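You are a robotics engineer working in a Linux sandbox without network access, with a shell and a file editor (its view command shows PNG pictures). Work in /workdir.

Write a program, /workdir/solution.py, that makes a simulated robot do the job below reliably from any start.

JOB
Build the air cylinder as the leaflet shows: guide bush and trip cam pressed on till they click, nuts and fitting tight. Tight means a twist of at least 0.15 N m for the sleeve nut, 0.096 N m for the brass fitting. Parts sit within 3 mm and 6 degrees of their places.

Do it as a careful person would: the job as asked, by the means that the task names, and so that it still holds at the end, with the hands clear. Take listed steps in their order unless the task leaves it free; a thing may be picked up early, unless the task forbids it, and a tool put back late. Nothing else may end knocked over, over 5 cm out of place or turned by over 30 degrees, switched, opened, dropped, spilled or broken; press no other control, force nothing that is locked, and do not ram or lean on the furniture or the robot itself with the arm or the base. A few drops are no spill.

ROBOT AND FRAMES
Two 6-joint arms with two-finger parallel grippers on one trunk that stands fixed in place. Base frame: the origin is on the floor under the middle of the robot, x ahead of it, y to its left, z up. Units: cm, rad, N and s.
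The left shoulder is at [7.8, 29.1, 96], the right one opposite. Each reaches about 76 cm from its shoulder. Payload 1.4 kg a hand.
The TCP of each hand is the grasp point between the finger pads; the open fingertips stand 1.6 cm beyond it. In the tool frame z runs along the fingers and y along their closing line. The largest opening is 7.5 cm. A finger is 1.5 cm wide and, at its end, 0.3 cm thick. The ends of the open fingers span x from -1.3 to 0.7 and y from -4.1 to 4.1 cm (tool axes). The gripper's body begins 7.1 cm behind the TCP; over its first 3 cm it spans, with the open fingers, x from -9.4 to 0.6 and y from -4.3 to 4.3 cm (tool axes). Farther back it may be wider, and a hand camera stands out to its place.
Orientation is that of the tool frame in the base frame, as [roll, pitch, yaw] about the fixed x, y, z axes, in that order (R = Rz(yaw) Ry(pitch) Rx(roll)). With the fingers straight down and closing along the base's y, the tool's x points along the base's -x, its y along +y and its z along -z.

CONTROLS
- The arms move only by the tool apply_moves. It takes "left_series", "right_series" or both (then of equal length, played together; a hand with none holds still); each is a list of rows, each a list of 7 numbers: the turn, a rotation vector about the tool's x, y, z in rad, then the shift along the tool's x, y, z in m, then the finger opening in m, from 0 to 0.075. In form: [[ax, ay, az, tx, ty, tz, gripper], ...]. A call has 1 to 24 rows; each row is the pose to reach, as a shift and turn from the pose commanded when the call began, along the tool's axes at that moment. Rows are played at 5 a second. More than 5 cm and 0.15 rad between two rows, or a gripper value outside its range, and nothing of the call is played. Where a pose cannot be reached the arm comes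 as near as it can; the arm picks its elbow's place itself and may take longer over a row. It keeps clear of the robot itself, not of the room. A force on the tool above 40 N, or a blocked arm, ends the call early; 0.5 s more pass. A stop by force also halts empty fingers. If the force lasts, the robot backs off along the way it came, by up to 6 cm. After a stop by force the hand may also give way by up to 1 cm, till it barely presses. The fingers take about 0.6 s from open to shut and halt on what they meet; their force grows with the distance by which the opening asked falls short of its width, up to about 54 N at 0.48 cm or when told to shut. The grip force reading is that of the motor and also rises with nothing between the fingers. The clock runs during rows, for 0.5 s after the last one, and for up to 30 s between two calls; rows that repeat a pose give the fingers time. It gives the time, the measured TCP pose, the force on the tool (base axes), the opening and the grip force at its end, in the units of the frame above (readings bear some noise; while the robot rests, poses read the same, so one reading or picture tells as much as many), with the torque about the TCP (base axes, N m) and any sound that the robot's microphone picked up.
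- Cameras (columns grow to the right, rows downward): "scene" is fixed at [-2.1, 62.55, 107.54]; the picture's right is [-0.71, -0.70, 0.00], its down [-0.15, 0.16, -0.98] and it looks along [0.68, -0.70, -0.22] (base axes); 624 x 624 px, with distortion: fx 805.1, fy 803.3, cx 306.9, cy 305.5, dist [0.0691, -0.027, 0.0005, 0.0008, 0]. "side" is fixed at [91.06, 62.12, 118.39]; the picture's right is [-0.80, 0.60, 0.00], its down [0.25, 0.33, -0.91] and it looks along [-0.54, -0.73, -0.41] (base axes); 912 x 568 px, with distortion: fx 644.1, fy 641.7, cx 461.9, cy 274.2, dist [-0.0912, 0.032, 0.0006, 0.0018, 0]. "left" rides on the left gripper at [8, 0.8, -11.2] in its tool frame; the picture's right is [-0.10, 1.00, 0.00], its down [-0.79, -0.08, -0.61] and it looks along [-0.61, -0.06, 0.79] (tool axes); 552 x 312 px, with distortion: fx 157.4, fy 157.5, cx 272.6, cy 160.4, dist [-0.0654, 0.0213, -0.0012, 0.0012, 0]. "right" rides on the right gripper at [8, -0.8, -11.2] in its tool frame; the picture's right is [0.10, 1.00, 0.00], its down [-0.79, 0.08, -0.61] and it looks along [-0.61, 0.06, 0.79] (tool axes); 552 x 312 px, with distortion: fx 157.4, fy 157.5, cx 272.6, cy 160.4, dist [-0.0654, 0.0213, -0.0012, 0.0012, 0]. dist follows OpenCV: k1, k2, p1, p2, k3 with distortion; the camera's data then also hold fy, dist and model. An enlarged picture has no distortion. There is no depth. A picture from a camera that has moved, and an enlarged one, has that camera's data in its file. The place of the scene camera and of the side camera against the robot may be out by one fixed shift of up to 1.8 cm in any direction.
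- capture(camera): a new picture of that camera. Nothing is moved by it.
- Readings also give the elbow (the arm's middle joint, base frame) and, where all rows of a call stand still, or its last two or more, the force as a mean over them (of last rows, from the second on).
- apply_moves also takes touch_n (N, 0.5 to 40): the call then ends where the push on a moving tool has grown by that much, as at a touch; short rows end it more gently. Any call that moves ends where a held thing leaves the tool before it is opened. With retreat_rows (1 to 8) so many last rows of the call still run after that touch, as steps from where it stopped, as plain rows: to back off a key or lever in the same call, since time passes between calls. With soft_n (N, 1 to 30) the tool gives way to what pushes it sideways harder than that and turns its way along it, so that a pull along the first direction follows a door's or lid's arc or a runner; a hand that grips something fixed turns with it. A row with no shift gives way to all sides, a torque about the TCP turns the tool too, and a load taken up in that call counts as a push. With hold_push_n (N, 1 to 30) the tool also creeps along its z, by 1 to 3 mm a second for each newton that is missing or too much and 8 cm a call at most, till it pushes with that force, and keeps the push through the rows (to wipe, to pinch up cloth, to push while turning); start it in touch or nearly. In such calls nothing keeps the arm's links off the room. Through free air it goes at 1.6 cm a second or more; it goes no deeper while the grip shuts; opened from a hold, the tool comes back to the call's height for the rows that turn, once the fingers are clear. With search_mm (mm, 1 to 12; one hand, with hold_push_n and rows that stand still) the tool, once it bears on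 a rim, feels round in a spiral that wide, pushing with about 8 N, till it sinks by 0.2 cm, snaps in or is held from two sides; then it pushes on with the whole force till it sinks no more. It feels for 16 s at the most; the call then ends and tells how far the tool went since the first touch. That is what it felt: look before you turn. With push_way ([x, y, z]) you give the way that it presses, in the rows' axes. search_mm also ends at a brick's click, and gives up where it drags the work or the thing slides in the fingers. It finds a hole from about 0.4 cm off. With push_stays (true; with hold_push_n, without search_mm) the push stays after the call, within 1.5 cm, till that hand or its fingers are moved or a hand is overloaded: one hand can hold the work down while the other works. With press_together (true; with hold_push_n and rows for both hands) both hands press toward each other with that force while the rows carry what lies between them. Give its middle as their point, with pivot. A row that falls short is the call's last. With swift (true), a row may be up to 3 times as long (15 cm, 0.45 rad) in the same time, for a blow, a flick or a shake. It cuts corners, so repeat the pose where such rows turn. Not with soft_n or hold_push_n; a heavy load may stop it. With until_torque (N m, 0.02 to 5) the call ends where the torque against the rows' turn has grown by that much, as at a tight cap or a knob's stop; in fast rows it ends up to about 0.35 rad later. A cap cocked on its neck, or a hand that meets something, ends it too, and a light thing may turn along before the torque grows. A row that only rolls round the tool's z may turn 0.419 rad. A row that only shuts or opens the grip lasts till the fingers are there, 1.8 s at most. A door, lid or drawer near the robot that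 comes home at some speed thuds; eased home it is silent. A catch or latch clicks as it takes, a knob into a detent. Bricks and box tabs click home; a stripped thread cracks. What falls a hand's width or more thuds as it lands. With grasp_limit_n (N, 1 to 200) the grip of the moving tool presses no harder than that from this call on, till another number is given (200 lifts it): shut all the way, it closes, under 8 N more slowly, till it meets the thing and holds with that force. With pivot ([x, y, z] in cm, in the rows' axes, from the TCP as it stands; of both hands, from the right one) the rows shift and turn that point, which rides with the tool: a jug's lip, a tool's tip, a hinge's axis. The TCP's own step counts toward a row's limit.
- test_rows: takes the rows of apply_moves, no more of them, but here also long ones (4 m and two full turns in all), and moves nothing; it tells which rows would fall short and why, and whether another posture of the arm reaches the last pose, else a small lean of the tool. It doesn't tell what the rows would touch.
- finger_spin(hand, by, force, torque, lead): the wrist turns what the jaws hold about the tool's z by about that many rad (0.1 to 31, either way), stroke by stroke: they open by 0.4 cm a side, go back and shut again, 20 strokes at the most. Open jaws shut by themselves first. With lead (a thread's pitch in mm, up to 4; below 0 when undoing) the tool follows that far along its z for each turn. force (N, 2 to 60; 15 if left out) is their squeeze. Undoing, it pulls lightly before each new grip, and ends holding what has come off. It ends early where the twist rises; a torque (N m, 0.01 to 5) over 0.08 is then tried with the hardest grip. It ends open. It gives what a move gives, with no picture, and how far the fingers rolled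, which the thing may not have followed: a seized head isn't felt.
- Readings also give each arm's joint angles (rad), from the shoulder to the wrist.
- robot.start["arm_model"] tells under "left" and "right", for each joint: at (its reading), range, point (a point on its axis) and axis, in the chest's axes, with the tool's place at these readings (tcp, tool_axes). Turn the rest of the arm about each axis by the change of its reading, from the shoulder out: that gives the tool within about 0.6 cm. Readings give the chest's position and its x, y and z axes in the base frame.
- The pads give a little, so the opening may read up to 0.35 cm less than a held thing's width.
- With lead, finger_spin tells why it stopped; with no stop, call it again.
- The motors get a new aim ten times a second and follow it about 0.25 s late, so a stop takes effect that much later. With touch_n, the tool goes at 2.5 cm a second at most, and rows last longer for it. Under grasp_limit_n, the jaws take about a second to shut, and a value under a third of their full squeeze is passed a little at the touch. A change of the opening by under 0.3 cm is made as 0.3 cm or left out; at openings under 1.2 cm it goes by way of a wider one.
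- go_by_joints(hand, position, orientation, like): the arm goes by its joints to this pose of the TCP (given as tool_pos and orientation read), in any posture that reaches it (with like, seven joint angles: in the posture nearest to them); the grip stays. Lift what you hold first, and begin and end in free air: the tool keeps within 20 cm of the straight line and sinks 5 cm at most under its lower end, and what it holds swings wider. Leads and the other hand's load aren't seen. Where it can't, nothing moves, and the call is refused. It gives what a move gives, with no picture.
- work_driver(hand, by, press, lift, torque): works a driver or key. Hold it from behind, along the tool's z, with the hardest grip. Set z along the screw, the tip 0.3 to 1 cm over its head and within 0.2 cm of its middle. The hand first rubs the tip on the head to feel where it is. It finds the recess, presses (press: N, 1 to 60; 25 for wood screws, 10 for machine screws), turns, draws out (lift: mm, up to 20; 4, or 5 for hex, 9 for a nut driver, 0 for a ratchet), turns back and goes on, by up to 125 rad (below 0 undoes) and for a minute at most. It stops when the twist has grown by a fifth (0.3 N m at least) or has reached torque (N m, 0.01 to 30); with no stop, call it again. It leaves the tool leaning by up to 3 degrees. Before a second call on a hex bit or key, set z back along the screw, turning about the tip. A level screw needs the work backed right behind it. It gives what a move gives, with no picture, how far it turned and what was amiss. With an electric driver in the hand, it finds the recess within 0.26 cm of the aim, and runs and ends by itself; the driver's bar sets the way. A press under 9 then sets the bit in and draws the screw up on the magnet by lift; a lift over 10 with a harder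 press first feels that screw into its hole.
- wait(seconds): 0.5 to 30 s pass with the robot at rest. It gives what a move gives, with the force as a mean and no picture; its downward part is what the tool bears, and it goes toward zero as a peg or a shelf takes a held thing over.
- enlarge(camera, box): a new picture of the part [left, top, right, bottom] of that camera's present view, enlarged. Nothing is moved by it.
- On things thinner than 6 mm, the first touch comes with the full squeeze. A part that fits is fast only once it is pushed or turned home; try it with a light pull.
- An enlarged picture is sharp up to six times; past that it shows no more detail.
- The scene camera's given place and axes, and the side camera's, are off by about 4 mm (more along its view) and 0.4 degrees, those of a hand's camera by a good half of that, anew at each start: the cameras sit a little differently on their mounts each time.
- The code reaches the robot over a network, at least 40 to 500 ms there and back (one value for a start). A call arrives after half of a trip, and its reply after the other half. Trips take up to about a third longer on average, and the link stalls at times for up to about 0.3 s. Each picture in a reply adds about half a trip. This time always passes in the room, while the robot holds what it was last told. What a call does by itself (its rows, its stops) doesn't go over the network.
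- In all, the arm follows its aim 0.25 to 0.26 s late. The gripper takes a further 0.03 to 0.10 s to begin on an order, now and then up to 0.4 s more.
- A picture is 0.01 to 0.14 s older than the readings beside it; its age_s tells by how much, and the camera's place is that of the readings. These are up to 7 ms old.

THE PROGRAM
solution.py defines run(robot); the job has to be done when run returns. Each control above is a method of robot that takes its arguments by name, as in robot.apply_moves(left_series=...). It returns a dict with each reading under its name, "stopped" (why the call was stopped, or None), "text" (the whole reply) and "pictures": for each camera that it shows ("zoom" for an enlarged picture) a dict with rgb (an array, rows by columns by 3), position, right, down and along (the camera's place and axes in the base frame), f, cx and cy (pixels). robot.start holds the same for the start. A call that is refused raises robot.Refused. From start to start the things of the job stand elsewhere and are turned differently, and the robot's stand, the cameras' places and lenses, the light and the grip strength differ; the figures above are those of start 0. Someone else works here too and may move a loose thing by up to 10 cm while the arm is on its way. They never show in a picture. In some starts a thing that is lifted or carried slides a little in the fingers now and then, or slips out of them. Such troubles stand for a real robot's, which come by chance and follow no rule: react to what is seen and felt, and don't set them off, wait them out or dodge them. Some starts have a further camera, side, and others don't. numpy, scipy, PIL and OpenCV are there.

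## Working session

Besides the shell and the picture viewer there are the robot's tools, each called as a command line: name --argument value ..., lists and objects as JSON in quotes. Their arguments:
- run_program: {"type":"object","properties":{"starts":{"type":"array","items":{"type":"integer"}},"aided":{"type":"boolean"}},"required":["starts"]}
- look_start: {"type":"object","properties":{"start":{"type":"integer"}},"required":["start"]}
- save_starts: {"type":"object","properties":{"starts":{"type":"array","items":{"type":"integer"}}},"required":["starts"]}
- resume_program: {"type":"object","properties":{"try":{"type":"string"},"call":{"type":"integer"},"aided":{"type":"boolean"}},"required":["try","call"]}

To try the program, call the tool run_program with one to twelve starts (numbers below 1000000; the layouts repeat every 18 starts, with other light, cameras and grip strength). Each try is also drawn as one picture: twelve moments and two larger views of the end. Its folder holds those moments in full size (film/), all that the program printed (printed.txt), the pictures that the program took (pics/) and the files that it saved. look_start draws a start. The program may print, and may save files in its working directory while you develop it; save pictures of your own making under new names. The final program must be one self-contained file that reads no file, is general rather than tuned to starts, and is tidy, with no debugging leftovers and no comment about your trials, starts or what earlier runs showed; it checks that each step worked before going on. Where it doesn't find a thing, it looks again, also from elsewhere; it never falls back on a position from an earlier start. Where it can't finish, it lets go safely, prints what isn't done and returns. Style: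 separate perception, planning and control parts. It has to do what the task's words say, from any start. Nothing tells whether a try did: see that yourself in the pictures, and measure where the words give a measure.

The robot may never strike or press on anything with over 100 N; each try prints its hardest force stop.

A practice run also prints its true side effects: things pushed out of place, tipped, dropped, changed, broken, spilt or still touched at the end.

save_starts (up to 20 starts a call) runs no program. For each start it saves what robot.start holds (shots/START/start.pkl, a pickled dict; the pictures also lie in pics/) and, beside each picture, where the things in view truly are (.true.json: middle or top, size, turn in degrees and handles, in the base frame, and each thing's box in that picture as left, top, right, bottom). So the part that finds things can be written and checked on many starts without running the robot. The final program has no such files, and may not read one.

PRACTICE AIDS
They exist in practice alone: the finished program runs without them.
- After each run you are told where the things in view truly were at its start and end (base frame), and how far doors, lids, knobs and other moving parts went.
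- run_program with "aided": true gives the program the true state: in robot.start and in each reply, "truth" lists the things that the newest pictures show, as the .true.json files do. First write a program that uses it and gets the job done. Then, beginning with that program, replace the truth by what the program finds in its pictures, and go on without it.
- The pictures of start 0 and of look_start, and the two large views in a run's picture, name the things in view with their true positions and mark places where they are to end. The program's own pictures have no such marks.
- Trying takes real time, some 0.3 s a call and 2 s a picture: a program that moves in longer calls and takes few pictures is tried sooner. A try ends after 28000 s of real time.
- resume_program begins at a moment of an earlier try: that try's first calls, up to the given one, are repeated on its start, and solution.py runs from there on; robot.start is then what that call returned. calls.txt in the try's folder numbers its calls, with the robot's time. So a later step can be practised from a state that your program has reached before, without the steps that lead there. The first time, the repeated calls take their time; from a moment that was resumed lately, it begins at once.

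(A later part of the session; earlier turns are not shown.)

```bash
cd /workdir && cat src/80_survey.py src/35_fitting.py; cat dev/note.py
```

```text
# =============================================================================================
# Control: looking over the table, and at single parts
# =============================================================================================

class Surveyor:
    """Takes the arms about the table, and keeps the scene up to date from their cameras."""

    AREA = grid(np.arange(-24, 22, 2), np.arange(-34, 35, 2))
    COLUMN = grid((-4, 0, 4), (-8, -4, 0, 4), range(2, 20, 3))
    OUTLOOKS = [((-12, 16, 0), (0.35, -0.1, -1)), ((0, 16, 0), (0.1, -0.6, -1)), ((6, 14, 0), (0.7, 0.1, -1))]

    def __init__(self, rig, eyes, scene, kit_origin):
        self.rig, self.eyes, self.scene, self.kit_origin = rig, eyes, scene, kit_origin
        pictures = rig.robot.start["pictures"]
        self.cameras = [camera for camera in pictures if camera not in ("left", "right")]
        places = [np.array(pictures[camera]["position"]) - kit_origin for camera in self.cameras]
        watched = np.vstack([self.AREA[::3], grid(range(-6, 7, 2), range(-6, 7, 2), [15])])
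        self.parking = {arm: parking_angles(arm.body, places, watched) for arm in rig.arms}
        table_things = Shape().add_box((-25, 30), (-50, 60), (-1, 15)).add_box((18, 40), (-25, 25), (-1, 28))
        trunk = Shape().add_box((-8, 17.5), (-45, 45), (78, 88)).add_box((-5, 5), (-5, 5), (80, 160))
        self.unexplored = [(table_things, np.eye(4)), (trunk, frame(-kit_origin))]
        self.uncalibrated, self.random = list(rig.arms), np.random.default_rng(0)

    def obstacles(self, arm):
        return Obstacles([*self.unexplored, (MAT, np.eye(4)), (TABLE, np.eye(4)), *self.scene.bodies(),
                          *self.rig.other(arm).bodies()])

    def go(self, arm, angles, opening=FULL_OPENING):
        """Takes an arm to a posture, with the other one parked; if it is empty, with an opening."""
        self.park(self.rig.other(arm))
        obstacles = self.obstacles(arm)
        if not arm.held and abs(opening - arm.opening) > 0.15:
            if any(obstacles.clearance(arm.body.finger_clouds(arm.pose, width)) < 0.3
                   for width in np.linspace(arm.opening, opening, 6)):
                self.park(arm)
            arm.open(opening)
        arm.travel(angles, obstacles)

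    def park(self, arm):
        if np.abs(arm.angles - self.parking[arm]).max() > 0.15:
            arm.travel(self.parking[arm], self.obstacles(arm))

    def look_from(self, arm, points, distance, direction, occluders=()):
        """Takes a hand's camera to where it sees points along about a direction. Tells whether it could."""
        self.park(self.rig.other(arm))
        angles = viewpoint(arm.body, arm.mount, np.atleast_2d(points), distance, direction, self.obstacles(arm), occluders)
        if angles is not None:
            self.go(arm, angles)
        return angles is not None

    def hand_views(self, arm, again):
        """Views of an arm's half of the table; when they are taken again, from other places and of the cylinder too."""
        mirror, views = np.array([1, np.sign(arm.chain.base[1]), 1]), []
        for target, direction in self.OUTLOOKS:
            shift, turn = self.random.uniform(-1, 1, (2, 3)) * [[4, 4, 0], [0.25, 0.25, 0]] * again
            if self.look_from(arm, target * mirror + shift, 38, direction * mirror + turn):
                if arm in self.uncalibrated:
                    self.eyes.calibrate_mount(arm)
                    self.uncalibrated.remove(arm)
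                    arm.open(FULL_OPENING)
                views += self.eyes.from_hand(arm, lambda wide: tiles(wide, self.AREA, 3, 4))
        if again and self.look_from(arm, Z_AXIS * 9, 28, (0.5, -0.6, -0.8) * mirror):
            views += self.eyes.from_hand(arm, lambda wide: [box_around(wide, self.COLUMN)])
        self.park(arm)
        return views

    def survey(self):
        """Looks over the whole table with all cameras."""
        views = [view for arm in self.rig.arms for view in self.hand_views(arm, again=not self.unexplored)]
        for camera in self.cameras:
            views += self.eyes.overview(camera, self.kit_origin, self.AREA)
        if self.unexplored:
            self.scene.room += find_room(views, self.kit_origin)
            self.unexplored = []
        else:
            views += self.eyes.from_fixed(self.COLUMN)
        trace_survey(self, views)
        self.scene.update(views)


class Inspector:
    """Finds from close by how a part lies, or how it sits in the fingers."""

    def __init__(self, eyes, scene, surveyor):
        self.eyes, self.scene, self.surveyor, self.last_views = eyes, scene, surveyor, []

    @staticmethod
    def least_merit(part):
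        """How clear a part's edges have to be; less so for one that has been hard to find."""
        return max(0.46, 0.58 - 0.04 * part.misses)

    @staticmethod
    def around(kind, poses, slack):
        return np.vstack([transform(pose, kind.corners + slack * unit(kind.corners)) for pose in poses])

    def look(self, arm, part, poses, shift=0.15, turn=0.06, earlier_views=()):
        """Looks for a part that should be near one of some poses, and notes where it is. Tells whether it was seen."""
        part.pose = poses[0]
        self.last_views = self.eyes.on(arm, self.around(part.kind, poses, 0.6 + 1.5 * shift))
        pose, merit = self.scene.locate(part, poses, [*self.last_views, *earlier_views], shift, turn)
        note("lying", part.kind.name, "merit %.2f" % merit, difference(pose, poses[0]), trace_truth(part.kind, pose))
        part.inspected = merit > self.least_merit(part)
        part.pose = pose if part.inspected else poses[0]
        return part.inspected

    def look_again(self, arm, part, poses, earlier_views=()):
        """Looks for a part from elsewhere and in a wider round. If it isn't there, it has to be searched for."""
        way = poses[0][:3, 3] - (arm.pose @ arm.mount)[:3, 3]
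        direction = heading(np.arctan2(way[1], way[0]) - np.copysign(0.8, arm.chain.base[1])) * 0.7 - Z_AXIS
        occluders = self.scene.bodies(part)
        arm = next((either for either in (arm, arm.rig.other(arm))
                    if self.surveyor.look_from(either, part.kind.crown(poses[0]), 20, direction, occluders)), arm)
        if not self.look(arm, part, poses, 0.45, 0.2, earlier_views):
            part.doubted, part.misses = True, part.misses + 1
            raise Setback(f"the {part.kind.name} is not where it should be")

    def see_landed(self, arm, part, poses, place):
        """Finds where a part that was let go has come to rest. If that seems just beside its place, a second view decides."""
        if not self.look(arm, part, poses, 0.25, 0.1):
            self.look_again(arm, part, poses)
        elif place and place.is_near(part.pose) and place.misfit(part.pose) > 1:
            self.look_again(arm, part, [part.pose, *poses], self.last_views)

    def see_held(self, arm, place=None, shift=0.25, turn=0.1):
        """Finds how the held part sits in the fingers, and how the guide to a place stands.

        Tells whether the part was made out, or else is hidden.
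        """
        part, guide = arm.held, place and self.scene.guide_to(place)
        points = self.around(part.kind, [arm.pose @ arm.held_pose], 0.8)
        if place and points[:, 2].min() > place.mouth - 1:
            points = np.vstack([points, circle_points(2.0, 8) + [*place.pose[:2, 3], place.mouth - 1]])
        views, tool, best, best_merit = self.eyes.on(arm, points), arm.pose, None, -1
        for spreads in (((shift, 0.1, shift), (0.03, turn, 0.03)), ((0.6, 0.2, 0.6), 0.3)):
            fit, merit = refit(part.kind, tool @ arm.held_pose, views, self.scene.bodies(), *spreads, tool[:3, :3])
            note("held", part.kind.name, "merit %.2f n %d" % (merit, fit.expected), difference(inverse(tool) @ fit.pose, arm.held_pose), trace_truth(part.kind, fit.pose))
            if merit > best_merit + 0.15:
                best, best_merit = fit.pose, merit
            if not 0 < merit < 0.8:
                break
        if best_merit < self.least_merit(part):
            return best_merit == 0
        arm.held_pose = inverse(tool) @ best
        if guide:
            fit, merit = refit(guide.kind, guide.pose, views, [*self.scene.bodies(guide), (part.kind.shape, best)], 0.1, 0.015)
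            note("guide", guide.kind.name, "merit %.2f n %d" % (merit, fit.expected), difference(fit.pose, guide.pose), trace_truth(guide.kind, fit.pose))
            guide.pose = fit.pose if merit > self.least_merit(guide) else guide.pose
        return True


# =============================================================================================
# Perception: the parts
# =============================================================================================

def views_of(views, point, radius, occluders):
    """Of each group of views from one place the one that shows a ball best, the sharpest first.

    Their blockers are all the bodies that may hide some of the ball.
    """
    best = {}
    for view in views:
        scale, pixel = view.scale_at(point), view.project(point)
        margin = min(pixel.min(), (view.size - 1 - pixel).min()) / scale
        merit = scale * np.clip(0.5 + 0.5 * margin / radius, 0, 1) ** 2
        if margin > -0.3 * radius and merit > best.get(tuple(view.eye), (0, None))[0]:
            best[tuple(view.eye)] = merit, copy.copy(view)
    for _, view in best.values():
        view.blockers = [(shape, pose) for shape, pose in [*view.blockers, *occluders]
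                         if shape.hulls_between(*transform(inverse(pose), [view.eye, point]), radius + 1)]
    return [view for _, view in sorted(best.values(), key=lambda entry: -entry[0])]


def fill_coils(view, pose):
    """Makes a view show the red coils of a spring as one solid, since only that has a steady outline."""
    red, green, blue = np.log(cv2.GaussianBlur(view.rgb.astype(np.float32), (0, 0), 0.7) + 12).transpose(2, 0, 1)
    redness = np.clip(red - green + np.minimum(blue - green, 0.1), 0, 0.35)
    low, high = view.project(transform(pose, np.outer((-0.6, 0.6), Z_AXIS)))
    reach = np.clip((high - low) / 2, -60, 60).round().astype(int)
    stroke = cv2.line(np.zeros(2 * np.abs(reach[::-1]) + 1, np.uint8), np.abs(reach) - reach, np.abs(reach) + reach, 1)
    view.tone = np.dstack([250 * cv2.morphologyEx(redness, cv2.MORPH_CLOSE, stroke)] * 3)


def views_for(kind, views, pose, occluders):
    """The views to fit a part of a kind to, when it is about at a pose. The spring shows through the barrel."""
    occluders = [body for body in occluders if kind is not SPRING or body[0] is not BARREL.shape]
    views = views_of(views, pose[:3, 3], kind.radius, occluders)
    for view in views if kind is SPRING else ():
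        fill_coils(view, pose)
    return views


def fit_part(shape, pose, views, tolerances, information, prior=None, pixel_spacing=4):
    """Fits a part's edges to the views. information is that of the prior pose, or else of pose."""
    def find_marks(candidate, tolerance):
        return [marks for view in views
                for marks in body_marks(view, shape, candidate, [], tolerance, pixel_spacing=pixel_spacing)]

    return align(pose, find_marks, tolerances, information, prior)


def refit(kind, pose, views, occluders, shift, turn, axes=None):
    """Finds a part that should be at a pose, to within these spreads along and about the given axes.

    Gives the Fit and its merit, which is about 1 where the edges are as clear as usual, and 0 where
    so little of the part is in sight that anything might pass for it.
    """
    def merit(fit):
        return fit.share / kind.clarity * min(1, fit.expected / 60)

    def credit(fit):
        motion = difference(fit.pose, pose)
        return merit(fit) - 0.006 * motion @ information @ motion

    views, information = views_for(kind, views, pose, occluders), stiffness(shift, turn, axes)
    tolerances = narrowing(min(0.6, 1.5 * np.max(shift) + 0.5 * np.max(turn) * kind.radius), 0.05)
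    best = fit_part(kind.shape, pose, views, tolerances, information)
    scatter, random = np.linalg.cholesky(np.linalg.inv(information)), np.random.default_rng(0)
    for _ in range(10):
        if credit(best) > 0.92:
            break
        start = moved(pose, 1.5 * scatter @ random.normal(size=6))
        best = max(best, fit_part(kind.shape, start, views, tolerances, information, pose), key=credit)
    trace_fit(kind, best, views)
    in_sight = any(len(visible_edges(view, kind.shape, best.pose, [], 0.1)[0]) > 40 for view in views)
    return best, merit(best) * in_sight


def likeliest(kind, poses, views, occluders, shift, turn):
    """Refits a part to poses, the most probable first, till one is plainly right. Gives a pose and its merit."""
    found = []
    for pose in poses:
        fit, merit = refit(kind, pose, views, occluders, shift, turn)
        if not found or merit > found[-1][1] + 0.08:
            found.append((fit.pose, merit))
        if merit > 0.88:
            break
    return found[-1]


import time as _time, pickle, os
_T0 = _time.time()
np.set_printoptions(precision=3, suppress=True, linewidth=220)
_LOG = open("log.txt", "w")
_CALLS = open("trace.txt", "w")
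_REPLIES = open("replies.pkl", "wb")
_N = [0, 0, 0.0]
_NAMES = {'buffer ring': RING, 'cylinder barrel': BARREL, 'rodded piston': PISTON, 'return spring': SPRING, 'front cap': CAP,
          'guide bush': BUSH, 'nylon washer': WASHER, 'sleeve nut': NUT, 'trip cam': CAM, 'brass fitting': FITTING}
_TRUTH = {}
os.makedirs("fits", exist_ok=True)


def note(*words):
    print("%4.0f %4.0f #%d" % (_time.time() - _T0, _N[2], _N[0]), *words, file=_LOG, flush=True)


def trace_call(rig, control, arguments, reply):
    _N[0] += 1
    _N[2] = reply.get("time_s", _N[2])
    if reply.get("truth"):
        _TRUTH["now"] = reply["truth"]
    if "origin" not in _TRUTH and rig.robot.start.get("truth"):
        _TRUTH["origin"] = np.mean([t['centre'] for t in rig.robot.start["truth"] if 'washer' in t['name']], 0) + [12.5, 0, -1.1]
    pickle.dump((_N[0], control, arguments, {k: v for k, v in reply.items() if k not in ("pictures", "text")},
                 {arm.side: arm.command for arm in rig.arms}), _REPLIES)
    _REPLIES.flush()
    if control in ("capture", "enlarge"):
        return
    known = ("stopped", "text", "time_s", "pictures", "truth", "chest")
    extra = {k: v for k, v in reply.items() if not k.startswith(("left_", "right_") + known) and 'joints allow' not in k and k != 'stops so far'}
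    side = "left" if "left_series" in arguments or arguments.get("hand") == "left" else "right"
    rows = arguments.get(side + "_series", [])
    print(_N[0], _N[2], control, side, len(rows), np.array(rows[-1:]).ravel() * [1, 1, 1, 100, 100, 100, 100] if rows else "",
          {k: v for k, v in arguments.items() if "series" not in k}, "pos", reply.get(side + "_tool_pos"), "F", reply.get(side + "_wrist_force"),
          "T", reply.get(side + "_torque"), "w", reply.get(side + "_grip_width"), reply.get(side + "_gripper_force"), reply["stopped"], extra, file=_CALLS, flush=True)
    if reply["stopped"] or extra:
        note("   reply:", reply["stopped"], extra)


def trace_truth(kind, pose, arm=None):
    if "origin" not in _TRUTH or "now" not in _TRUTH:
        return ""
    things = [t for t in _TRUTH["now"] if _NAMES.get(t["name"]) is kind]
    if not things:
        return "truth: none"
    t = min(things, key=lambda t: norm(t["centre"] - _TRUTH["origin"] - pose[:3, 3]))
    extra = {k: v for k, v in t.items() if k not in ("name", "centre", "size", "yaw", "tilt", "foot_top_z", "box")}
    if arm:
        return "| true %s yaw %s tilt %s %s" % ((t["centre"] - _TRUTH["origin"]).round(2), t.get("yaw"), t.get("tilt"), extra or "")
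    return "| at %s tilt %.1f | true %s tilt %s" % (pose[:3, 3].round(2), np.degrees(np.arccos(np.clip(pose[2, 2], -1, 1))), (t["centre"] - _TRUTH["origin"]).round(2), t.get("tilt"))


def trace_way(carriage, way):
    carriage.log = way


def trace_found(finder, found):
    return [(round(float(m), 2), p[:3, 3].round(1).tolist(), p[:3, 2].round(1).tolist()) for p, m in found]


def trace_survey(surveyor, views):
    if _N[0] > 70:
        with open("survey_%d.pkl" % _N[0], "wb") as f:
            pickle.dump(dict(views=[view_dict(v) for v in views], room=[p for _, p in surveyor.scene.room],
                             parts=[(p.kind.name, p.pose, p.place is not None) for p in surveyor.scene.parts],
                             truth=_TRUTH.get("now"), origin=_TRUTH.get("origin")), f)


def trace_step(job, index):
    save_state(job, str(index))


def trace_fit(kind, fit, views):
    tiles_ = []
    for V in views[:4]:
        X, out = fit.pose[:3, 3], 260
        u, k = V.project(X), out / (2 * max(8, (kind.radius + 1.0) * V.scale_at(X)))
        im = cv2.warpAffine(V.rgb, np.array([[k, 0, out / 2 - k * u[0]], [0, k, out / 2 - k * u[1]]]), (out, out), flags=cv2.INTER_CUBIC)
        for q in (V.project(visible_edges(V, kind.shape, fit.pose, [], kind.radius / 12)[0]) - u) * k + out / 2:
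            if abs(q).max() < 2e3:
                cv2.circle(im, (int(q[0] * 16), int(q[1] * 16)), 8, (255, 0, 255), -1, cv2.LINE_AA, 4)
        tiles_.append(im)
    if tiles_:
        im = np.hstack(tiles_)
        cv2.putText(im, "%d %.2f" % (_N[0], fit.share / kind.clarity), (3, 14), 0, 0.5, (255, 255, 0), 1)
        cv2.imwrite("fits/%04d.jpg" % _N[0], im[..., ::-1])


def describe(h):
    g = inverse(h.station.pose) @ h.tool
    lean = np.degrees(np.arctan2(g[:3, 2] @ cross(g[:3, 1], Z_AXIS), -g[2, 2]))
    return '[%s t%d l%d r%.0f c%.1f at %s]' % (h.arm.side[0], np.degrees(np.arccos(-h.tool[2, 2])), round(lean), h.rise, h.cost, h.station.pose[:3, 3].round(1))


def view_dict(v):
    return dict(camera=v.camera, rgb=v.rgb, pose=v.pose, f=v.focal[0], fy=v.focal[1], cx=v.centre[0] + .5, cy=v.centre[1] + .5,
                dist=v.distortion, blockers=[([h.corners for h in s.hulls], p) for s, p in v.blockers])


_SHARED = dict(enumerate([*_NAMES.values(), *[k.shape for k in _NAMES.values()], FIXTURE, SHIRTS, TRUNK, TRAY, LEAFLET, MAT, TABLE, PALM,
                          *FINGERS.values(), *PLACES]))


def save_state(job, name):
    class P(pickle.Pickler):
        def persistent_id(self, obj):
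            if obj is job.rig.robot:
                return "robot"
            if isinstance(obj, type) and globals().get(obj.__name__) is obj:
                return "class " + obj.__name__
            return next((str(i) for i, o in _SHARED.items() if o is obj), None)
    job.rig.readings.pop("pictures", None)
    job.inspector.last_views = []
    with open("state_%s_%d.pkl" % (name, _N[0]), "wb") as f:
        P(f).dump((job, _TRUTH, _N))
    note("STATE", name)


def load_state(robot, path):
    class U(pickle.Unpickler):
        def persistent_load(self, key):
            return robot if key == "robot" else globals()[key[6:]] if key.startswith("class ") else _SHARED[int(key)]
    job, truth, n = U(open(path, "rb")).load()
    _TRUTH.update(truth)
    _N[:] = n
    job.rig.readings = dict(robot.start)
    for arm in job.rig.arms:
        arm.command, arm.asked_opening, arm.trim = arm.read_pose, min(arm.opening, FULL_OPENING), np.zeros(6)
    return job
```

```bash
cd /workdir && python3 -c "
import cv2, numpy as np
ims=[cv2.imread('runs/025_start64/fits/%04d.jpg'%n) for n in (1198,1207,1210,1216,1220,1226)]
w=max(i.shape[1] for i in ims)
ims=[np.pad(i,((0,0),(0,w-i.shape[1]),(0,0))) for i in ims]
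im=np.vstack([np.hstack(ims[0:2]),np.hstack(ims[2:4]),np.hstack(ims[4:6])])
cv2.imwrite('/tmp/a.png',cv2.resize(im,None,fx=1.3,fy=1.3,interpolation=cv2.INTER_CUBIC))
print(im.shape)
"; cat src/25_parts.py src/28_job.py
```

```text
(780, 1040, 3)


GREY, HARDEST = np.array([0.38, 0.19, 0.42]), 200


class Kind:
    """One sort of part, as it sits in the cylinder: z points up and the origin is at half its height.

    tint holds the ranges of its colour, as tint_of gives it. solids are profiles of (radius, height
    over the foot), and rims are further circles to be seen on it. band (low, high, width) is where
    it is gripped, with a force of squeeze, and knob is a narrower end that will do as well. rests
    are the tilts from upright at which it lies still on a flat top. A reversible part fits either
    way up.
    """

    SPINS = np.radians(np.arange(0, 360, 15))

    def __init__(self, name, tint, solids, rims, band, rests, squeeze=HARDEST, reversible=False, plate=None,
                 knob=None, slender=False, clarity=0.55, leans=np.arange(-180, 180, 10), body=Shape):
        self.name, self.tint, self.rests = name, np.array(tint, np.float32), rests
        self.squeeze, self.reversible, self.round, self.clarity = squeeze, reversible, plate is None, clarity
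        self.grey = bool(((self.tint[:, 0] < GREY) & (GREY < self.tint[:, 1] + 0.1)).all())
        self.height = solids[-1][-1][1]
        half = self.height / 2
        self.foot, self.band, self.width = -half * Z_AXIS, (band[0] - half, band[1] - half), band[2]
        self.knob = knob and (knob[0] - half, knob[1] - half, knob[2])
        self.leans = np.radians(leans)
        self.spins = self.SPINS if self.round else self.SPINS[::6]
        self.shape = body().add_rims([(r, z - half) for r, z in rims])
        for profile in solids:
            self.shape.add_round([(r, z - half) for r, z in profile])
        if plate:
            self.shape.add_box((-self.width / 2, self.width / 2), (-self.width / 2, self.width / 2),
                               (-half, plate - half), bevel=0.1)
            for at in TIE_RODS:
                self.shape.add_rims([(0.41, plate - half), (0.35, -half)], at)
        self.corners = np.vstack([hull.corners for hull in self.shape.hulls])
        self.radius = float(np.linalg.norm(self.corners, axis=1).max())
        self.clouds = [(cloud(self.shape.skin(0.35)), 0.0)]
        self.heart, self.bulk = np.zeros(3), self.shape
        if slender:
            self.heart, self.bulk = Z_AXIS * (0.6 - half), Shape()
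            for profile in solids[:2]:
                self.bulk.add_round([(r, z - 0.6) for r, z in profile])
        probes = np.random.default_rng(0).uniform(-1, 1, (6000, 3)) * (np.abs(self.corners).max(0) + 1.2)
        depth = self.bulk.distance(probes)
        self.core = probes[depth < -0.1][:60] + self.heart
        self.shell = probes[(depth > 0.5) & (depth < 1.1)][:60] + self.heart

    def crown(self, pose):
        """Points round the top of a part that is at a pose."""
        corners = transform(pose, self.corners)
        return corners[corners[:, 2] > corners[:, 2].max() - 0.35]

    def standing(self, x, y, foot):
        return frame((x, y, foot + self.height / 2))


UPRIGHT, FLAT, INVERTED = 0.0, np.pi / 2, np.pi
ANY, BRASS = (-9, 9), ((0.15, 0.75), (-9, -0.3), (-9, 9))
RING = Kind("buffer ring", ((0.74, 1.4), (-1.6, -0.3), ANY), [[(1.5, 0), (1.6, 0.1), (1.6, 0.9), (1.5, 1.0)]],
            [(0.75, 1.0), (0.75, 0)], (0.1, 0.9, 3.2), (UPRIGHT,), 5, reversible=True,
            leans=np.arange(-90, 90, 2.5))
BARREL = Kind("barrel", ((0.08, 0.33), (0.11, 0.28), (-0.45, 0.45)), [[(2.2, 0), (2.2, 8.4)]],
              [(1.97, 8.4), (1.97, 0)], (0.1, 8.3, 4.4), (UPRIGHT, FLAT), 15, reversible=True, clarity=0.41)
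PISTON = Kind("piston", ((0.08, 0.44), (0.11, 0.26), ANY),
              [[(1.85, 0), (1.85, 0.3), (1.85, 0.9), (1.85, 1.2)], [(0.825, 1.2), (0.825, 1.7)],
               [(0.58, 1.7), (0.58, 12.22), (0.4, 12.4)]], [], (4.0, 12.2, 1.16), (UPRIGHT, FLAT + 0.115),
              slender=True)
SPRING = Kind("spring", ((0.6, 9), (-0.15, 0.3), ANY), [[(1.17, 0), (1.17, 5.8)]], [], (0.05, 5.75, 2.4),
              (UPRIGHT, FLAT), 20, reversible=True, body=Silhouette)
CAP = Kind("front cap", ((-0.5, 0.1), (0.45, 1.0), ANY), [[(1.3, 2.0), (1.3, 3.2)]], [(0.93, 3.2), (0.83, 0)],
           (0, 1.9, 5.8), (UPRIGHT, FLAT), plate=2.0, knob=(2.0, 3.2, 2.6))
BUSH = Kind("guide bush", BRASS, [[(0.78, 0), (0.78, 1.0)], [(1.15, 1.0), (1.15, 1.9)]], [(0.65, 1.9), (0.65, 0)],
            (1.0, 1.9, 2.3), (UPRIGHT, FLAT, INVERTED), knob=(0, 1.0, 1.56))
WASHER = Kind("washer", ((0.3, 0.45), (0.12, 0.24), (0.4, 9)), [[(0.8, 0), (0.8, 0.4)]], [(0.36, 0.4), (0.36, 0)],
              (0, 0.4, 1.6), (UPRIGHT,), reversible=True, clarity=0.6)
NUT = Kind("sleeve nut", ((0.13, 0.46), (0.05, 0.28), (-9, -0.3)), [[(0.7, 0), (0.7, 1.8)], [(1.1, 1.8), (1.1, 3.0)]],
           [(0.43, 0), (0.33, 3.0)], (1.8, 3.0, 2.2), (UPRIGHT, FLAT, INVERTED), knob=(0, 1.8, 1.4))
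CAM = Kind("trip cam", ((0.44, 0.66), (-9, -0.55), (-0.3, 9)), [[(1.2, 0), (1.2, 1.6), (0.7, 2.4)]], [(0.75, 0)],
           (0, 1.6, 2.4), (UPRIGHT, FLAT))
FITTING = Kind("brass fitting", BRASS, [[(0.45, 0), (0.45, 0.7)], [(0.9, 0.7), (0.9, 2.3)], [(0.75, 2.3), (0.75, 3.0)],
                                        [(0.7, 3.0), (0.7, 3.3)]], [], (0.7, 2.3, 1.8), (UPRIGHT, FLAT, INVERTED))


class Place:
    """Where a part belongs in the cylinder.

    foot is the height of its lower end there. On its way down that end first meets something at the
    height mouth (a part of the kind guide, or the fixture), and below caught it can no longer miss.
    Let go from up to drop higher, it comes to rest travel above its place; from there it is screwed
    to a twist (N m) or else pressed till it clicks. slack is how far off it may be seen: sideways,
    in height and in tilt.
    """

    def __init__(self, kind, at, foot, mouth, guide=None, caught=None, drop=0.0, travel=0.0, twist=None,
                 slack=(0.25, 0.2, 0.1)):
        self.kind, self.mouth, self.guide = kind, mouth, guide
        self.drop, self.travel, self.twist = drop, travel, twist
        self.pose, self.rest = kind.standing(*at, foot), kind.standing(*at, foot + travel)
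        self.depth = mouth - foot - travel
        self.caught = self.depth - (min(0.35, self.depth / 2) if caught is None else mouth - caught)
        self.slack = np.array(slack)

    def is_near(self, pose):
        return norm((pose - self.rest)[:3, 3]) < 3.0

    def misfit(self, pose):
        """How far a pose is from those in which the part rests or sits here, in units of the slack."""
        shift = pose[:3, 3] - self.pose[:3, 3]
        tilt = np.arccos(np.clip(abs(pose[2, 2]) if self.kind.reversible else pose[2, 2], -1, 1))
        return max(np.array([norm(shift[:2]), max(shift[2] - self.travel, -shift[2]), tilt]) / self.slack)


AXIS, BARREL_TOP, CAP_TOP, PISTON_TOP, PITCH = (0.0, 0.0), 11.6, 13.2, 16.6, 0.1
PLACES = [Place(RING, AXIS, RECESS_FLOOR, BLOCK_TOP, drop=3.6),
          Place(BARREL, AXIS, RECESS_FLOOR, BLOCK_TOP, drop=2.9, slack=(0.3, 0.25, 0.06)),
          Place(PISTON, AXIS, 4.2, BARREL_TOP, guide=BARREL, slack=(0.45, 0.3, 0.07)),
          Place(SPRING, AXIS, 5.7, PISTON_TOP, guide=PISTON, caught=5.95, drop=3.6, slack=(0.9, 0.8, 0.4)),
          Place(CAP, AXIS, 11.2, PISTON_TOP, caught=TIE_ROD_TOP - 0.4, drop=0.3, slack=(0.25, 0.25, 0.06)),
          Place(BUSH, AXIS, 13.42, PISTON_TOP, guide=PISTON, travel=0.1, slack=(0.25, 0.3, 0.12)),
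          *[Place(WASHER, at, CAP_TOP, TIE_ROD_TOP, drop=0.6, slack=(0.25, 0.25, 0.2)) for at in TIE_RODS],
          *[Place(NUT, at, 13.57, TIE_ROD_TOP, travel=0.63, twist=0.15, slack=(0.3, 0.22, 0.14)) for at in TIE_RODS],
          Place(CAM, AXIS, 15.6, PISTON_TOP, guide=BUSH, travel=0.1, slack=(0.3, 0.3, 0.12)),
          Place(FITTING, PORT, 2.5, PORT_TOP, travel=0.3, twist=0.096, slack=(0.3, 0.22, 0.14))]
```

View /tmp/a.png

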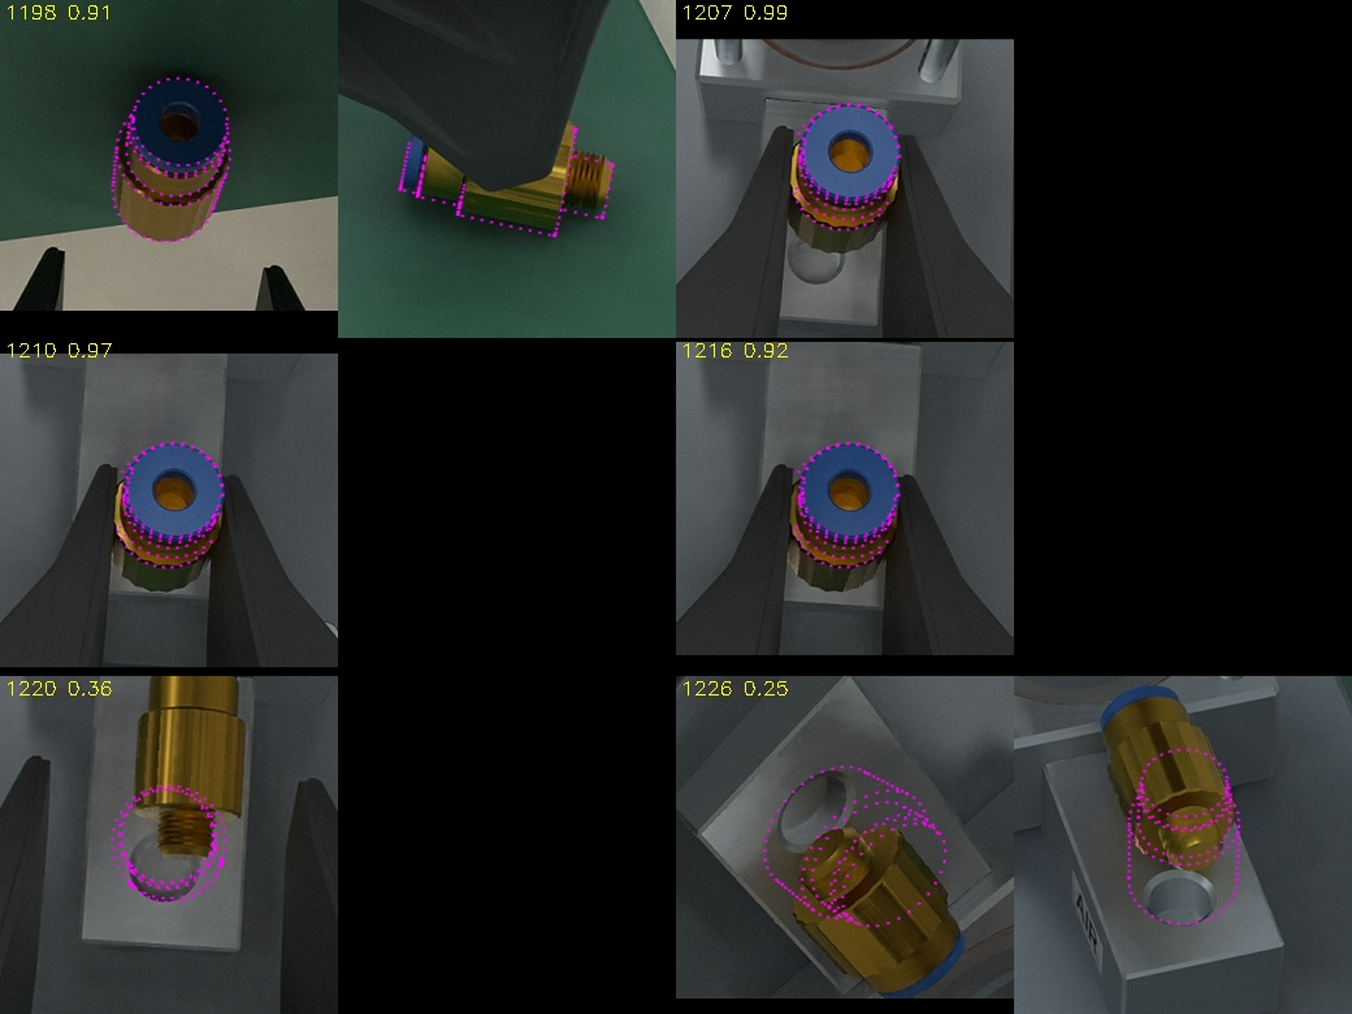

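```bash
cd /workdir && cat dev/replay.py; sed -n '/def load_cases/,$p' dev/lib.py; cat src/30_vision.py
```

```text
"""Replays steps of a run with its own code and stores every refit as a case: replay.py RUN:step,step ..."""
import sys, os, glob, pickle, json, copy, tempfile, traceback, time
import numpy as np
from PIL import Image
class Stop(BaseException): pass
def replay(arg):
    run,step=arg; d=f'/workdir/runs/{run}'; out=f'/workdir/cases/{run}_{step}.pkl'
    if os.path.exists(out): return
    os.chdir(tempfile.mkdtemp()); import types; M=types.ModuleType('sol'); G=M.__dict__; exec(compile(open(d+'/solution.py').read(),'sol','exec'),G)
    R={}; f=open(d+'/replies.pkl','rb')
    while True:
        try: r=pickle.load(f); R[r[0]]=r
        except EOFError: break
    fs=sorted((f for f in glob.glob(d+'/pics/*.json') if not os.path.basename(f).startswith('000') and 'true' not in f),key=lambda f:int(os.path.basename(f).split('_')[0]))
    P=dict(zip([n for n in R if R[n][1] in('capture','enlarge')],fs))
    def pic(f):
        p=json.load(open(f)); p['rgb']=np.array(Image.open(f[:-5]+'.png').convert('RGB')); p['file']=f; return p
    class Robot:
        class Refused(Exception): pass
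        def __getattr__(s,name):
            def call(**a):
                n=G['_N'][0]+1
                if n not in R or R[n][1]!=name: raise Stop(f'diverged at {n} {name}')
                r=dict(R[n][3])
                if n in P: r['pictures']={a['camera'] if name=='capture' else 'zoom':pic(P[n])}
                return r
            return call
    robot=Robot(); robot.start={'pictures':{c:pic(f'{d}/pics/000_{c}.json') for c in('left','right','scene','side')}} if os.path.exists(d+'/pics/000_left.json') else {}
    class U(pickle.Unpickler):
        def persistent_load(s,key): return robot if key=='robot' else G[key[6:]] if key.startswith('class ') else G['_SHARED'][int(key)]
    job,truth,n=U(open(glob.glob(f'{d}/state_{step}_*.pkl')[0],'rb')).load(); G['_TRUTH'].update(truth); G['_N'][:]=n
    init=G['View'].__init__
    def vinit(s,camera,picture,*a,**k): init(s,camera,picture,*a,**k); s.file=picture.get('file')
    G['View'].__init__=vinit; G['trace_fit']=G['trace_survey']=lambda *a:None
    cases=[]; plain=G['refit']; on=G['Eyes'].on; last={}
    def eyes_on(s,arm,points): last['arm']=arm; return on(s,arm,points)
    G['Eyes'].on=eyes_on
    def refit(kind,pose,views,occluders,shift,turn,axes=None):
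        fit,merit=plain(kind,pose,views,occluders,shift,turn,axes); fr=sys._getframe(1); who=fr.f_code.co_name; arm=last.get('arm')
        if who!='in_doubt':
            vs=[copy.copy(v) for v in views]
            for v in vs: v.rgb=v.tone=None
            T=G['_TRUTH']; tr=[(np.array(t['centre'])-T['origin'],t.get('tilt'),t.get('yaw')) for t in T.get('now',[]) if G['_NAMES'].get(t['name']) is kind]
            cases.append(dict(run=run,n=G['_N'][0],who='held' if axes is not None else 'guide' if who=='see_held' else 'lying',kind=kind,pose=pose,views=vs,occluders=list(occluders),shift=shift,turn=turn,axes=axes,
              fit=fit.pose,merit=merit,expected=fit.expected,truth=tr,tool=arm.pose,opening=arm.opening,side=arm.side,mount=arm.mount))
        return fit,merit
    G['refit']=refit
    find_pose=G['Eyes'].find_pose
    def eyes_find(s,views,information,doubt,**bodies):
        vs=[copy.copy(v) for v in views]; guess=views[0].pose
        fit=find_pose(s,views,information,doubt,**bodies); arm=sys._getframe(1).f_locals.get('arm')
        for v in vs: v.rgb=v.tone=None
        if arm: cases.append(dict(run=run,n=G['_N'][0],who='hand',views=vs,pose=guess,information=information,doubt=doubt,bodies=bodies,fit=fit.pose,cov=fit.covariance,share=fit.share,found=fit.found,
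              expected=fit.expected,angles=arm.angles,mount=arm.mount,side=arm.side,held=arm.held.kind if arm.held else None,opening=arm.opening,truth=[]))
        return fit
    G['Eyes'].find_pose=eyes_find
    def no_survey(*a): raise Stop('survey')
    if not os.environ.get('SURVEYS'): G['Surveyor'].survey=no_survey
    t0=time.time()
    try: job.carry_out(job.steps()[step][1]); end='done'
    except Stop as e: end=str(e)
    except Exception: end=traceback.format_exc()[-300:]
    class Pk(pickle.Pickler):
        def persistent_id(s,obj):
            if isinstance(obj,type) and G.get(obj.__name__) is obj: return 'class '+obj.__name__
            return next((str(i) for i,o in G['_SHARED'].items() if o is obj),None) if isinstance(obj,(G['Shape'],G['Kind'])) else None
    with open(out,'wb') as f: Pk(f).dump(cases)
    print(run,step,len(cases),'%.0fs'%(time.time()-t0),end,flush=True)
if __name__=='__main__':
    jobs=[]
    for a in sys.argv[1:]:
        pat,steps=a.split(':')
        for d in sorted(glob.glob('/workdir/runs/'+pat)):
            jobs+=[(os.path.basename(d),int(s)) for s in steps.split(',') if glob.glob(f'{d}/state_{s}_*.pkl')]
    import multiprocessing as mp
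    with mp.Pool(2,maxtasksperchild=1) as p: p.map(replay,jobs,1)
def load_cases(pattern):
    names=list(KINDS.values()); shared=dict(enumerate([*names, *[k.shape for k in names], FIXTURE, SHIRTS, TRUNK, TRAY, LEAFLET, MAT, TABLE, PALM,*FINGERS.values(), *PLACES]))
    class U(pickle.Unpickler):
        def persistent_load(self,key): return globals()[key[6:]] if key.startswith('class ') else shared[int(key)]
    C=[c for f in sorted(glob.glob(f'/workdir/cases/{pattern}.pkl')) for c in U(open(f,'rb')).load()]
    return sorted(C,key=lambda c:(c['run'],c['n']))
def case_views(c):
    vs=[copy.copy(v) for v in c['views']]
    for v in vs: v.rgb=np.array(Image.open(v.file[:-5]+'.png').convert('RGB')); v.tone=16*np.sqrt(v.rgb.astype(np.float32)+4)
    return vs
def truth_of(c,pose=None):
    pose=c['pose'] if pose is None else pose
    return min(c['truth'],key=lambda t:norm(t[0]-pose[:3,3])) if c['truth'] else (np.full(3,np.nan),0,0)

# =============================================================================================
# Perception: cameras, and the fit of a model's edges to pictures
# =============================================================================================

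def camera_pose(picture):
    """The pose in the base frame that the robot gives for a picture's camera."""
    u, _, vt = np.linalg.svd(np.array([picture["right"], picture["down"], picture["along"]], float).T)
    return frame(picture["position"], u @ vt)


class View:
    """A picture, the pose of its camera, and the robot's bodies that may stand in its way."""

    def __init__(self, camera, picture, pose, blockers=()):
        self.camera, self.pose, self.blockers = camera, pose, list(blockers)
        self.rgb = np.ascontiguousarray(picture["rgb"][..., :3])
        self.focal = np.array([picture["f"], picture.get("fy", picture["f"])], float)
        self.centre = np.array([picture["cx"], picture["cy"]], float) - 0.5
        self.distortion = np.array(picture.get("dist", np.zeros(5)), float)
        self.size = np.array(self.rgb.shape[1::-1])
        self.tone = 16 * np.sqrt(self.rgb.astype(np.float32) + 4)

    @property
    def eye(self):
        return self.pose[:3, 3]

    def project(self, points):
        """Pixels of points; what is behind the camera or far to its side lands outside the picture."""
        local = (np.asarray(points, float) - self.eye) @ self.pose[:3, :3]
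        depth = np.maximum(local[..., 2], 1e-3)
        x, y = local[..., 0] / depth, local[..., 1] / depth
        if self.distortion.any():
            k1, k2, p1, p2, k3 = self.distortion
            r2 = np.minimum(x * x + y * y, 1.6 * np.sum((self.size / 2 / self.focal) ** 2))
            radial = 1 + r2 * (k1 + r2 * (k2 + r2 * k3))
            x, y = np.clip(x, -9, 9), np.clip(y, -9, 9)
            x, y = (x * radial + 2 * p1 * x * y + p2 * (r2 + 2 * x * x),
                    y * radial + 2 * p2 * x * y + p1 * (r2 + 2 * y * y))
        pixels = np.stack([x, y], -1) * self.focal + self.centre
        return np.where(local[..., 2:] > 0.5, np.clip(pixels, -9e3, 9e3), -9e3)

    def rays(self, pixels):
        """Directions in which pixels look."""
        flat = (np.asarray(pixels, float).reshape(-1, 1, 2) - self.centre) / self.focal
        if self.distortion.any():
            flat = cv2.undistortPoints(flat, np.eye(3), self.distortion)
        return unit(np.c_[flat[:, 0], np.ones(len(flat))] @ self.pose[:3, :3].T)

    def shows(self, pixels, border=0):
        return ((pixels >= border) & (pixels <= self.size - 1 - border)).all(-1)

    def scale_at(self, point):
        """Pixels per cm at a point."""
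        return self.focal[0] / max(3.0, (point - self.eye) @ self.pose[:3, 2])


def sample(image, pixels):
    """Bilinear samples of an image at a 2-D array of pixels."""
    pixels = np.asarray(pixels, np.float32)
    return cv2.remap(image, pixels[..., 0], pixels[..., 1], cv2.INTER_LINEAR, borderMode=cv2.BORDER_REPLICATE)


def visible_edges(view, shape, pose, occluders, spacing):
    """Points and tangents of those edges of a body that the view shows."""
    eye = transform(inverse(pose), view.eye)
    local, tangents = shape.edge_points(eye, spacing)
    points = transform(pose, local)
    keep = np.flatnonzero(view.shows(view.project(points), 3))
    keep = keep[~hidden_by([(shape, pose), *occluders], points[keep], view.eye)]
    keep = keep[~hidden_by(view.blockers, points[keep], view.eye, -0.06)]
    return points[keep], tangents[keep] @ pose[:3, :3].T


class Marks:
    """What a picture shows across the expected edges of a model.

    For each model point: the offsets (pixels along the edge's normal) and strengths of the
    clearest steps or white lines near it, and how its own offset changes as the point moves.
    """

    CANDIDATES, STEP = 4, 0.5

    def __init__(self, view, points, tangents, reach, line_width=None, weight=1.0):
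        pixels = view.project(points)
        along = unit(view.project(points + 0.01 * tangents) - pixels)
        across = along[:, ::-1] * [-1, 1]
        slopes = [((view.project(points + 0.01 * axis) - pixels) * across).sum(1) / 0.01 for axis in np.eye(3)]
        self.points, self.slopes, self.reach, self.weight = points, np.stack(slopes, 1), reach, weight
        blur = 0.8 if line_width is None else float(np.clip(0.35 * line_width, 0.8, 3.0))
        offsets = np.arange(-reach - 3 * blur, reach + 3 * blur + 0.01, self.STEP)
        grid = pixels[:, None] + across[:, None] * offsets[None, :, None]
        profiles = sum(sample(view.tone, grid + slide * along[:, None]) for slide in (-1.3, 0, 1.3)) / 3
        if line_width is None:
            slope = gaussian_filter1d(profiles, blur / self.STEP, axis=1, order=1) / self.STEP
            response = np.sqrt((slope ** 2).mean(2))
        else:
            bend = gaussian_filter1d(profiles[..., 0], blur / self.STEP, axis=1, order=2)
            response = -bend * (blur / self.STEP) ** 2
        left, middle, right = response[:, :-2], response[:, 1:-1], response[:, 2:]
        peaks = np.where((middle > left) & (middle >= right) & (np.abs(offsets[1:-1]) <= reach)
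                         & view.shows(grid[:, 1:-1], 2), np.maximum(middle, 0), 0)
        places = offsets[1:-1] + self.STEP * 0.5 * (left - right) / np.minimum(left - 2 * middle + right, -1e-6)
        best = np.argsort(-peaks, axis=1)[:, :self.CANDIDATES]
        heights = np.take_along_axis(peaks, best, 1)
        self.offsets = np.clip(np.take_along_axis(places, best, 1), -2 * reach, 2 * reach)
        self.strengths = heights ** 2 / (heights ** 2 + 3.0 ** 2 + (0.3 * heights[:, :1]) ** 2)

    def jacobian(self, about):
        """Change of the offsets as the points shift and turn about a place."""
        return np.c_[self.slopes, np.cross(self.points - about, self.slopes)]


class Fit:
    """A fitted pose, its covariance, and how many of the expected edge points were found."""

    def __init__(self, pose, covariance, expected, found):
        self.pose, self.covariance, self.expected, self.found = pose, covariance, expected, found
        self.share = found / max(expected, 1)

    def spread_at(self, point):
        """Standard deviation of a point that rides with the pose, in its worst direction."""
        lever = np.c_[np.eye(3), -cross_matrix(point - self.pose[:3, 3])]
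        return float(np.sqrt(np.linalg.eigvalsh(lever @ self.covariance @ lever.T)[-1]))


def stiffness(shift, turn, axes=None):
    """Information matrix of a pose known to within these spreads along and about the given axes."""
    axes = np.kron(np.eye(2), np.eye(3) if axes is None else axes)
    return axes @ np.diag(1 / np.r_[np.ones(3) * shift, np.ones(3) * turn] ** 2) @ axes.T


def narrowing(first, last):
    """Tolerances that close in from first to last."""
    count = max(2, int(np.log(max(first, last) / last) / np.log(1.7)) + 2)
    return tuple(np.geomspace(max(first, last), last, count))


def align(pose, find_marks, tolerances, prior_information, prior=None, sign=1):
    """Moves a pose until the model's edges lie on those of the pictures.

    find_marks(pose, tolerance) gives the Marks for a pose. With sign -1 the pose is that of the
    camera and the model stands still.
    """
    prior = pose if prior is None else prior
    information, expected, found = prior_information, 0, 0.0
    for tolerance in tolerances:
        marks = find_marks(pose, tolerance)
        if not marks:
            break
        jacobian = sign * np.vstack([m.jacobian(pose[:3, 3]) for m in marks])
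        offsets, strengths = np.vstack([m.offsets for m in marks]), np.vstack([m.strengths for m in marks])
        reach = np.concatenate([np.full(len(m.points), m.reach) for m in marks])
        trust = np.concatenate([np.full(len(m.points), m.weight) for m in marks])
        pull = prior_information @ difference(prior, pose)
        motion = np.zeros(6)
        for share in (0.6, 0.6, 0.45, 0.45, 0.33, 0.33, 0.25, 0.25):
            width = np.maximum(share * reach, 0.7)
            match = strengths * np.exp(-0.5 * ((offsets - (jacobian @ motion)[:, None]) / width[:, None]) ** 2)
            total = match.sum(1)
            target = (match * offsets).sum(1) / (total + 1e-9)
            weight = trust * total / (total + 0.25) / (1.0 + width ** 2)
            information = prior_information + jacobian.T @ (jacobian * weight[:, None])
            motion = np.linalg.solve(information, pull + jacobian.T @ (weight * target))
        pose = moved(pose, motion)
        expected, found = float(trust.sum()), float(trust @ match.max(1))
    return Fit(pose, np.linalg.inv(information), expected, found)


def body_marks(view, shape, pose, occluders, tolerance, weight=1.0, line_width=None, pixel_spacing=4):
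    """Marks of one body in one view, as a list; tolerance is how far off it may be, in cm."""
    scale = view.scale_at(pose[:3, 3])
    points, tangents = visible_edges(view, shape, pose, occluders, np.clip(pixel_spacing / scale, 0.06, 0.6))
    if len(points) < 4:
        return []
    scale = view.scale_at(np.median(points, 0))
    return [Marks(view, points, tangents, float(np.clip(tolerance * scale, 1.6, 24)),
                  line_width and line_width * scale, weight)]


def fit_camera(views, pose, prior_information, tolerances, landmarks=(), carried=(), occluders=()):
    """Finds the pose of the camera that took the views.

    landmarks are further bodies of known pose, occluders only hide things, and carried bodies
    (posed in the camera's frame) ride with the camera.
    """
    standing = list(views[0].blockers)

    def set_pose(candidate):
        for view in views:
            view.pose, view.blockers = candidate, standing + [(shape, candidate @ place) for shape, place in carried]

    def find_marks(candidate, tolerance):
        set_pose(candidate)
        fixed, marks = [(FIXTURE, np.eye(4)), *landmarks], []
        for view in views:
            marks += body_marks(view, PATTERN, np.eye(4), [*fixed, *occluders], tolerance, 1.0, PRINT_WIDTH)
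            if tolerance > 0.25:
                marks += body_marks(view, MAT, np.eye(4), [*fixed, *occluders], tolerance, 0.5)
            for body in fixed:
                marks += body_marks(view, *body, [b for b in [*fixed, *occluders] if b is not body], tolerance, 0.5)
        return marks

    fit = align(pose, find_marks, tolerances, prior_information, sign=-1)
    for view in views:
        view.blockers = standing
    return fit


def fit_mount(pictures, openings, mount):
    """Finds the pose of a hand's camera in the tool frame from its pictures of the fingers."""
    def find_marks(candidate, tolerance):
        return [marks for picture, opening in zip(pictures, openings) for finger in finger_bodies(np.eye(4), opening)
                for marks in body_marks(View("hand", picture, candidate), *finger, [], tolerance)]

    fits = [align(moved(mount, np.r_[mount[:3, :3] @ shift, 0, 0, 0]), find_marks, (0.5, 0.35, 0.2, 0.1, 0.05, 0.05),
                  stiffness((0.2, 0.2, 0.35), 0.004, mount[:3, :3]), mount, -1)
            for shift in ((0, 0, 0), (0.3, 0, 0), (-0.3, 0, 0), (0, 0.3, 0), (0, -0.3, 0))]
    return max(fits, key=lambda fit: fit.share)


def mat_likeness(view):
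    """A blurred picture of how green each pixel is, from 0 to 1."""
    red, green, blue = np.log(cv2.GaussianBlur(view.rgb.astype(np.float32), (0, 0), 1.0) + 8).transpose(2, 0, 1)
    greenness = np.minimum((green - red) / 0.25, (green - blue) / 0.06)
    return cv2.GaussianBlur(np.clip(greenness - 0.3, 0, 1).astype(np.float32), (0, 0), 1.5)


def find_kit(views):
    """Roughly where the kit frame's origin is, from views posed in the base frame."""
    xs, ys = np.meshgrid(np.arange(0.0, 100), np.arange(-60.0, 60), indexing="ij")
    around_x, around_y = np.meshgrid(np.arange(-25, 26), np.arange(-33, 34), indexing="ij")
    on_mat = (around_x >= MAT_X[0]) & (around_x <= MAT_X[1]) & (around_y >= MAT_Y[0]) & (around_y <= MAT_Y[1])
    votes = np.where(on_mat, 1, -1.5).astype(np.float32)
    likenesses, best = [mat_likeness(view) for view in views], (-np.inf, None)
    for z in np.arange(62.0, 88):
        pixels = [view.project(np.stack([xs, ys, np.full(xs.shape, z)], -1)) for view in views]
        seen = np.array([sample(likeness, at) * view.shows(at) for view, likeness, at in zip(views, likenesses, pixels)])
        scores = cv2.filter2D(seen.sum(0) ** 1.5, -1, votes, borderType=cv2.BORDER_CONSTANT)
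        at = np.unravel_index(scores.argmax(), scores.shape)
        if scores[at] > best[0]:
            best = scores[at], np.array([xs[at], ys[at], z])
    return best[1]


def aim_at_mat(view, span):
    """Turns the view's camera by up to span about each axis so that the mat's outline is matched."""
    xs, ys = np.meshgrid(np.arange(MAT_X[0] - 3.2, MAT_X[1] + 4, 1.6), np.arange(MAT_Y[0] - 3.2, MAT_Y[1] + 4, 1.6))
    points = np.c_[xs.ravel(), ys.ravel(), np.zeros(xs.size)] + [0.5, 0.5, 0]
    on_mat = MAT.hulls[0].distance(points - [0, 0, 0.4]) < 0
    on_plate = (np.abs(points[:, 0]) < 4.7) & (np.abs(points[:, 1]) < 9.1)
    votes = np.where(on_mat & ~on_plate, 1.0, -1.5)
    points[on_plate, 2] = 1.4
    likeness, best = mat_likeness(view), view.pose
    for step, count in ((span / 5, 5), (span / 15, 2)):
        steps = np.arange(-count, count + 1) * step
        poses, scores = [best @ frame(axes=rotation(turn)) for turn in itertools.product(steps, repeat=3)], []
        for view.pose in poses:
            pixels = view.project(points)
            scores.append((sample(likeness, pixels[None])[0] * view.shows(pixels)) @ votes)
        best = poses[int(np.argmax(scores))]
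    return best
```

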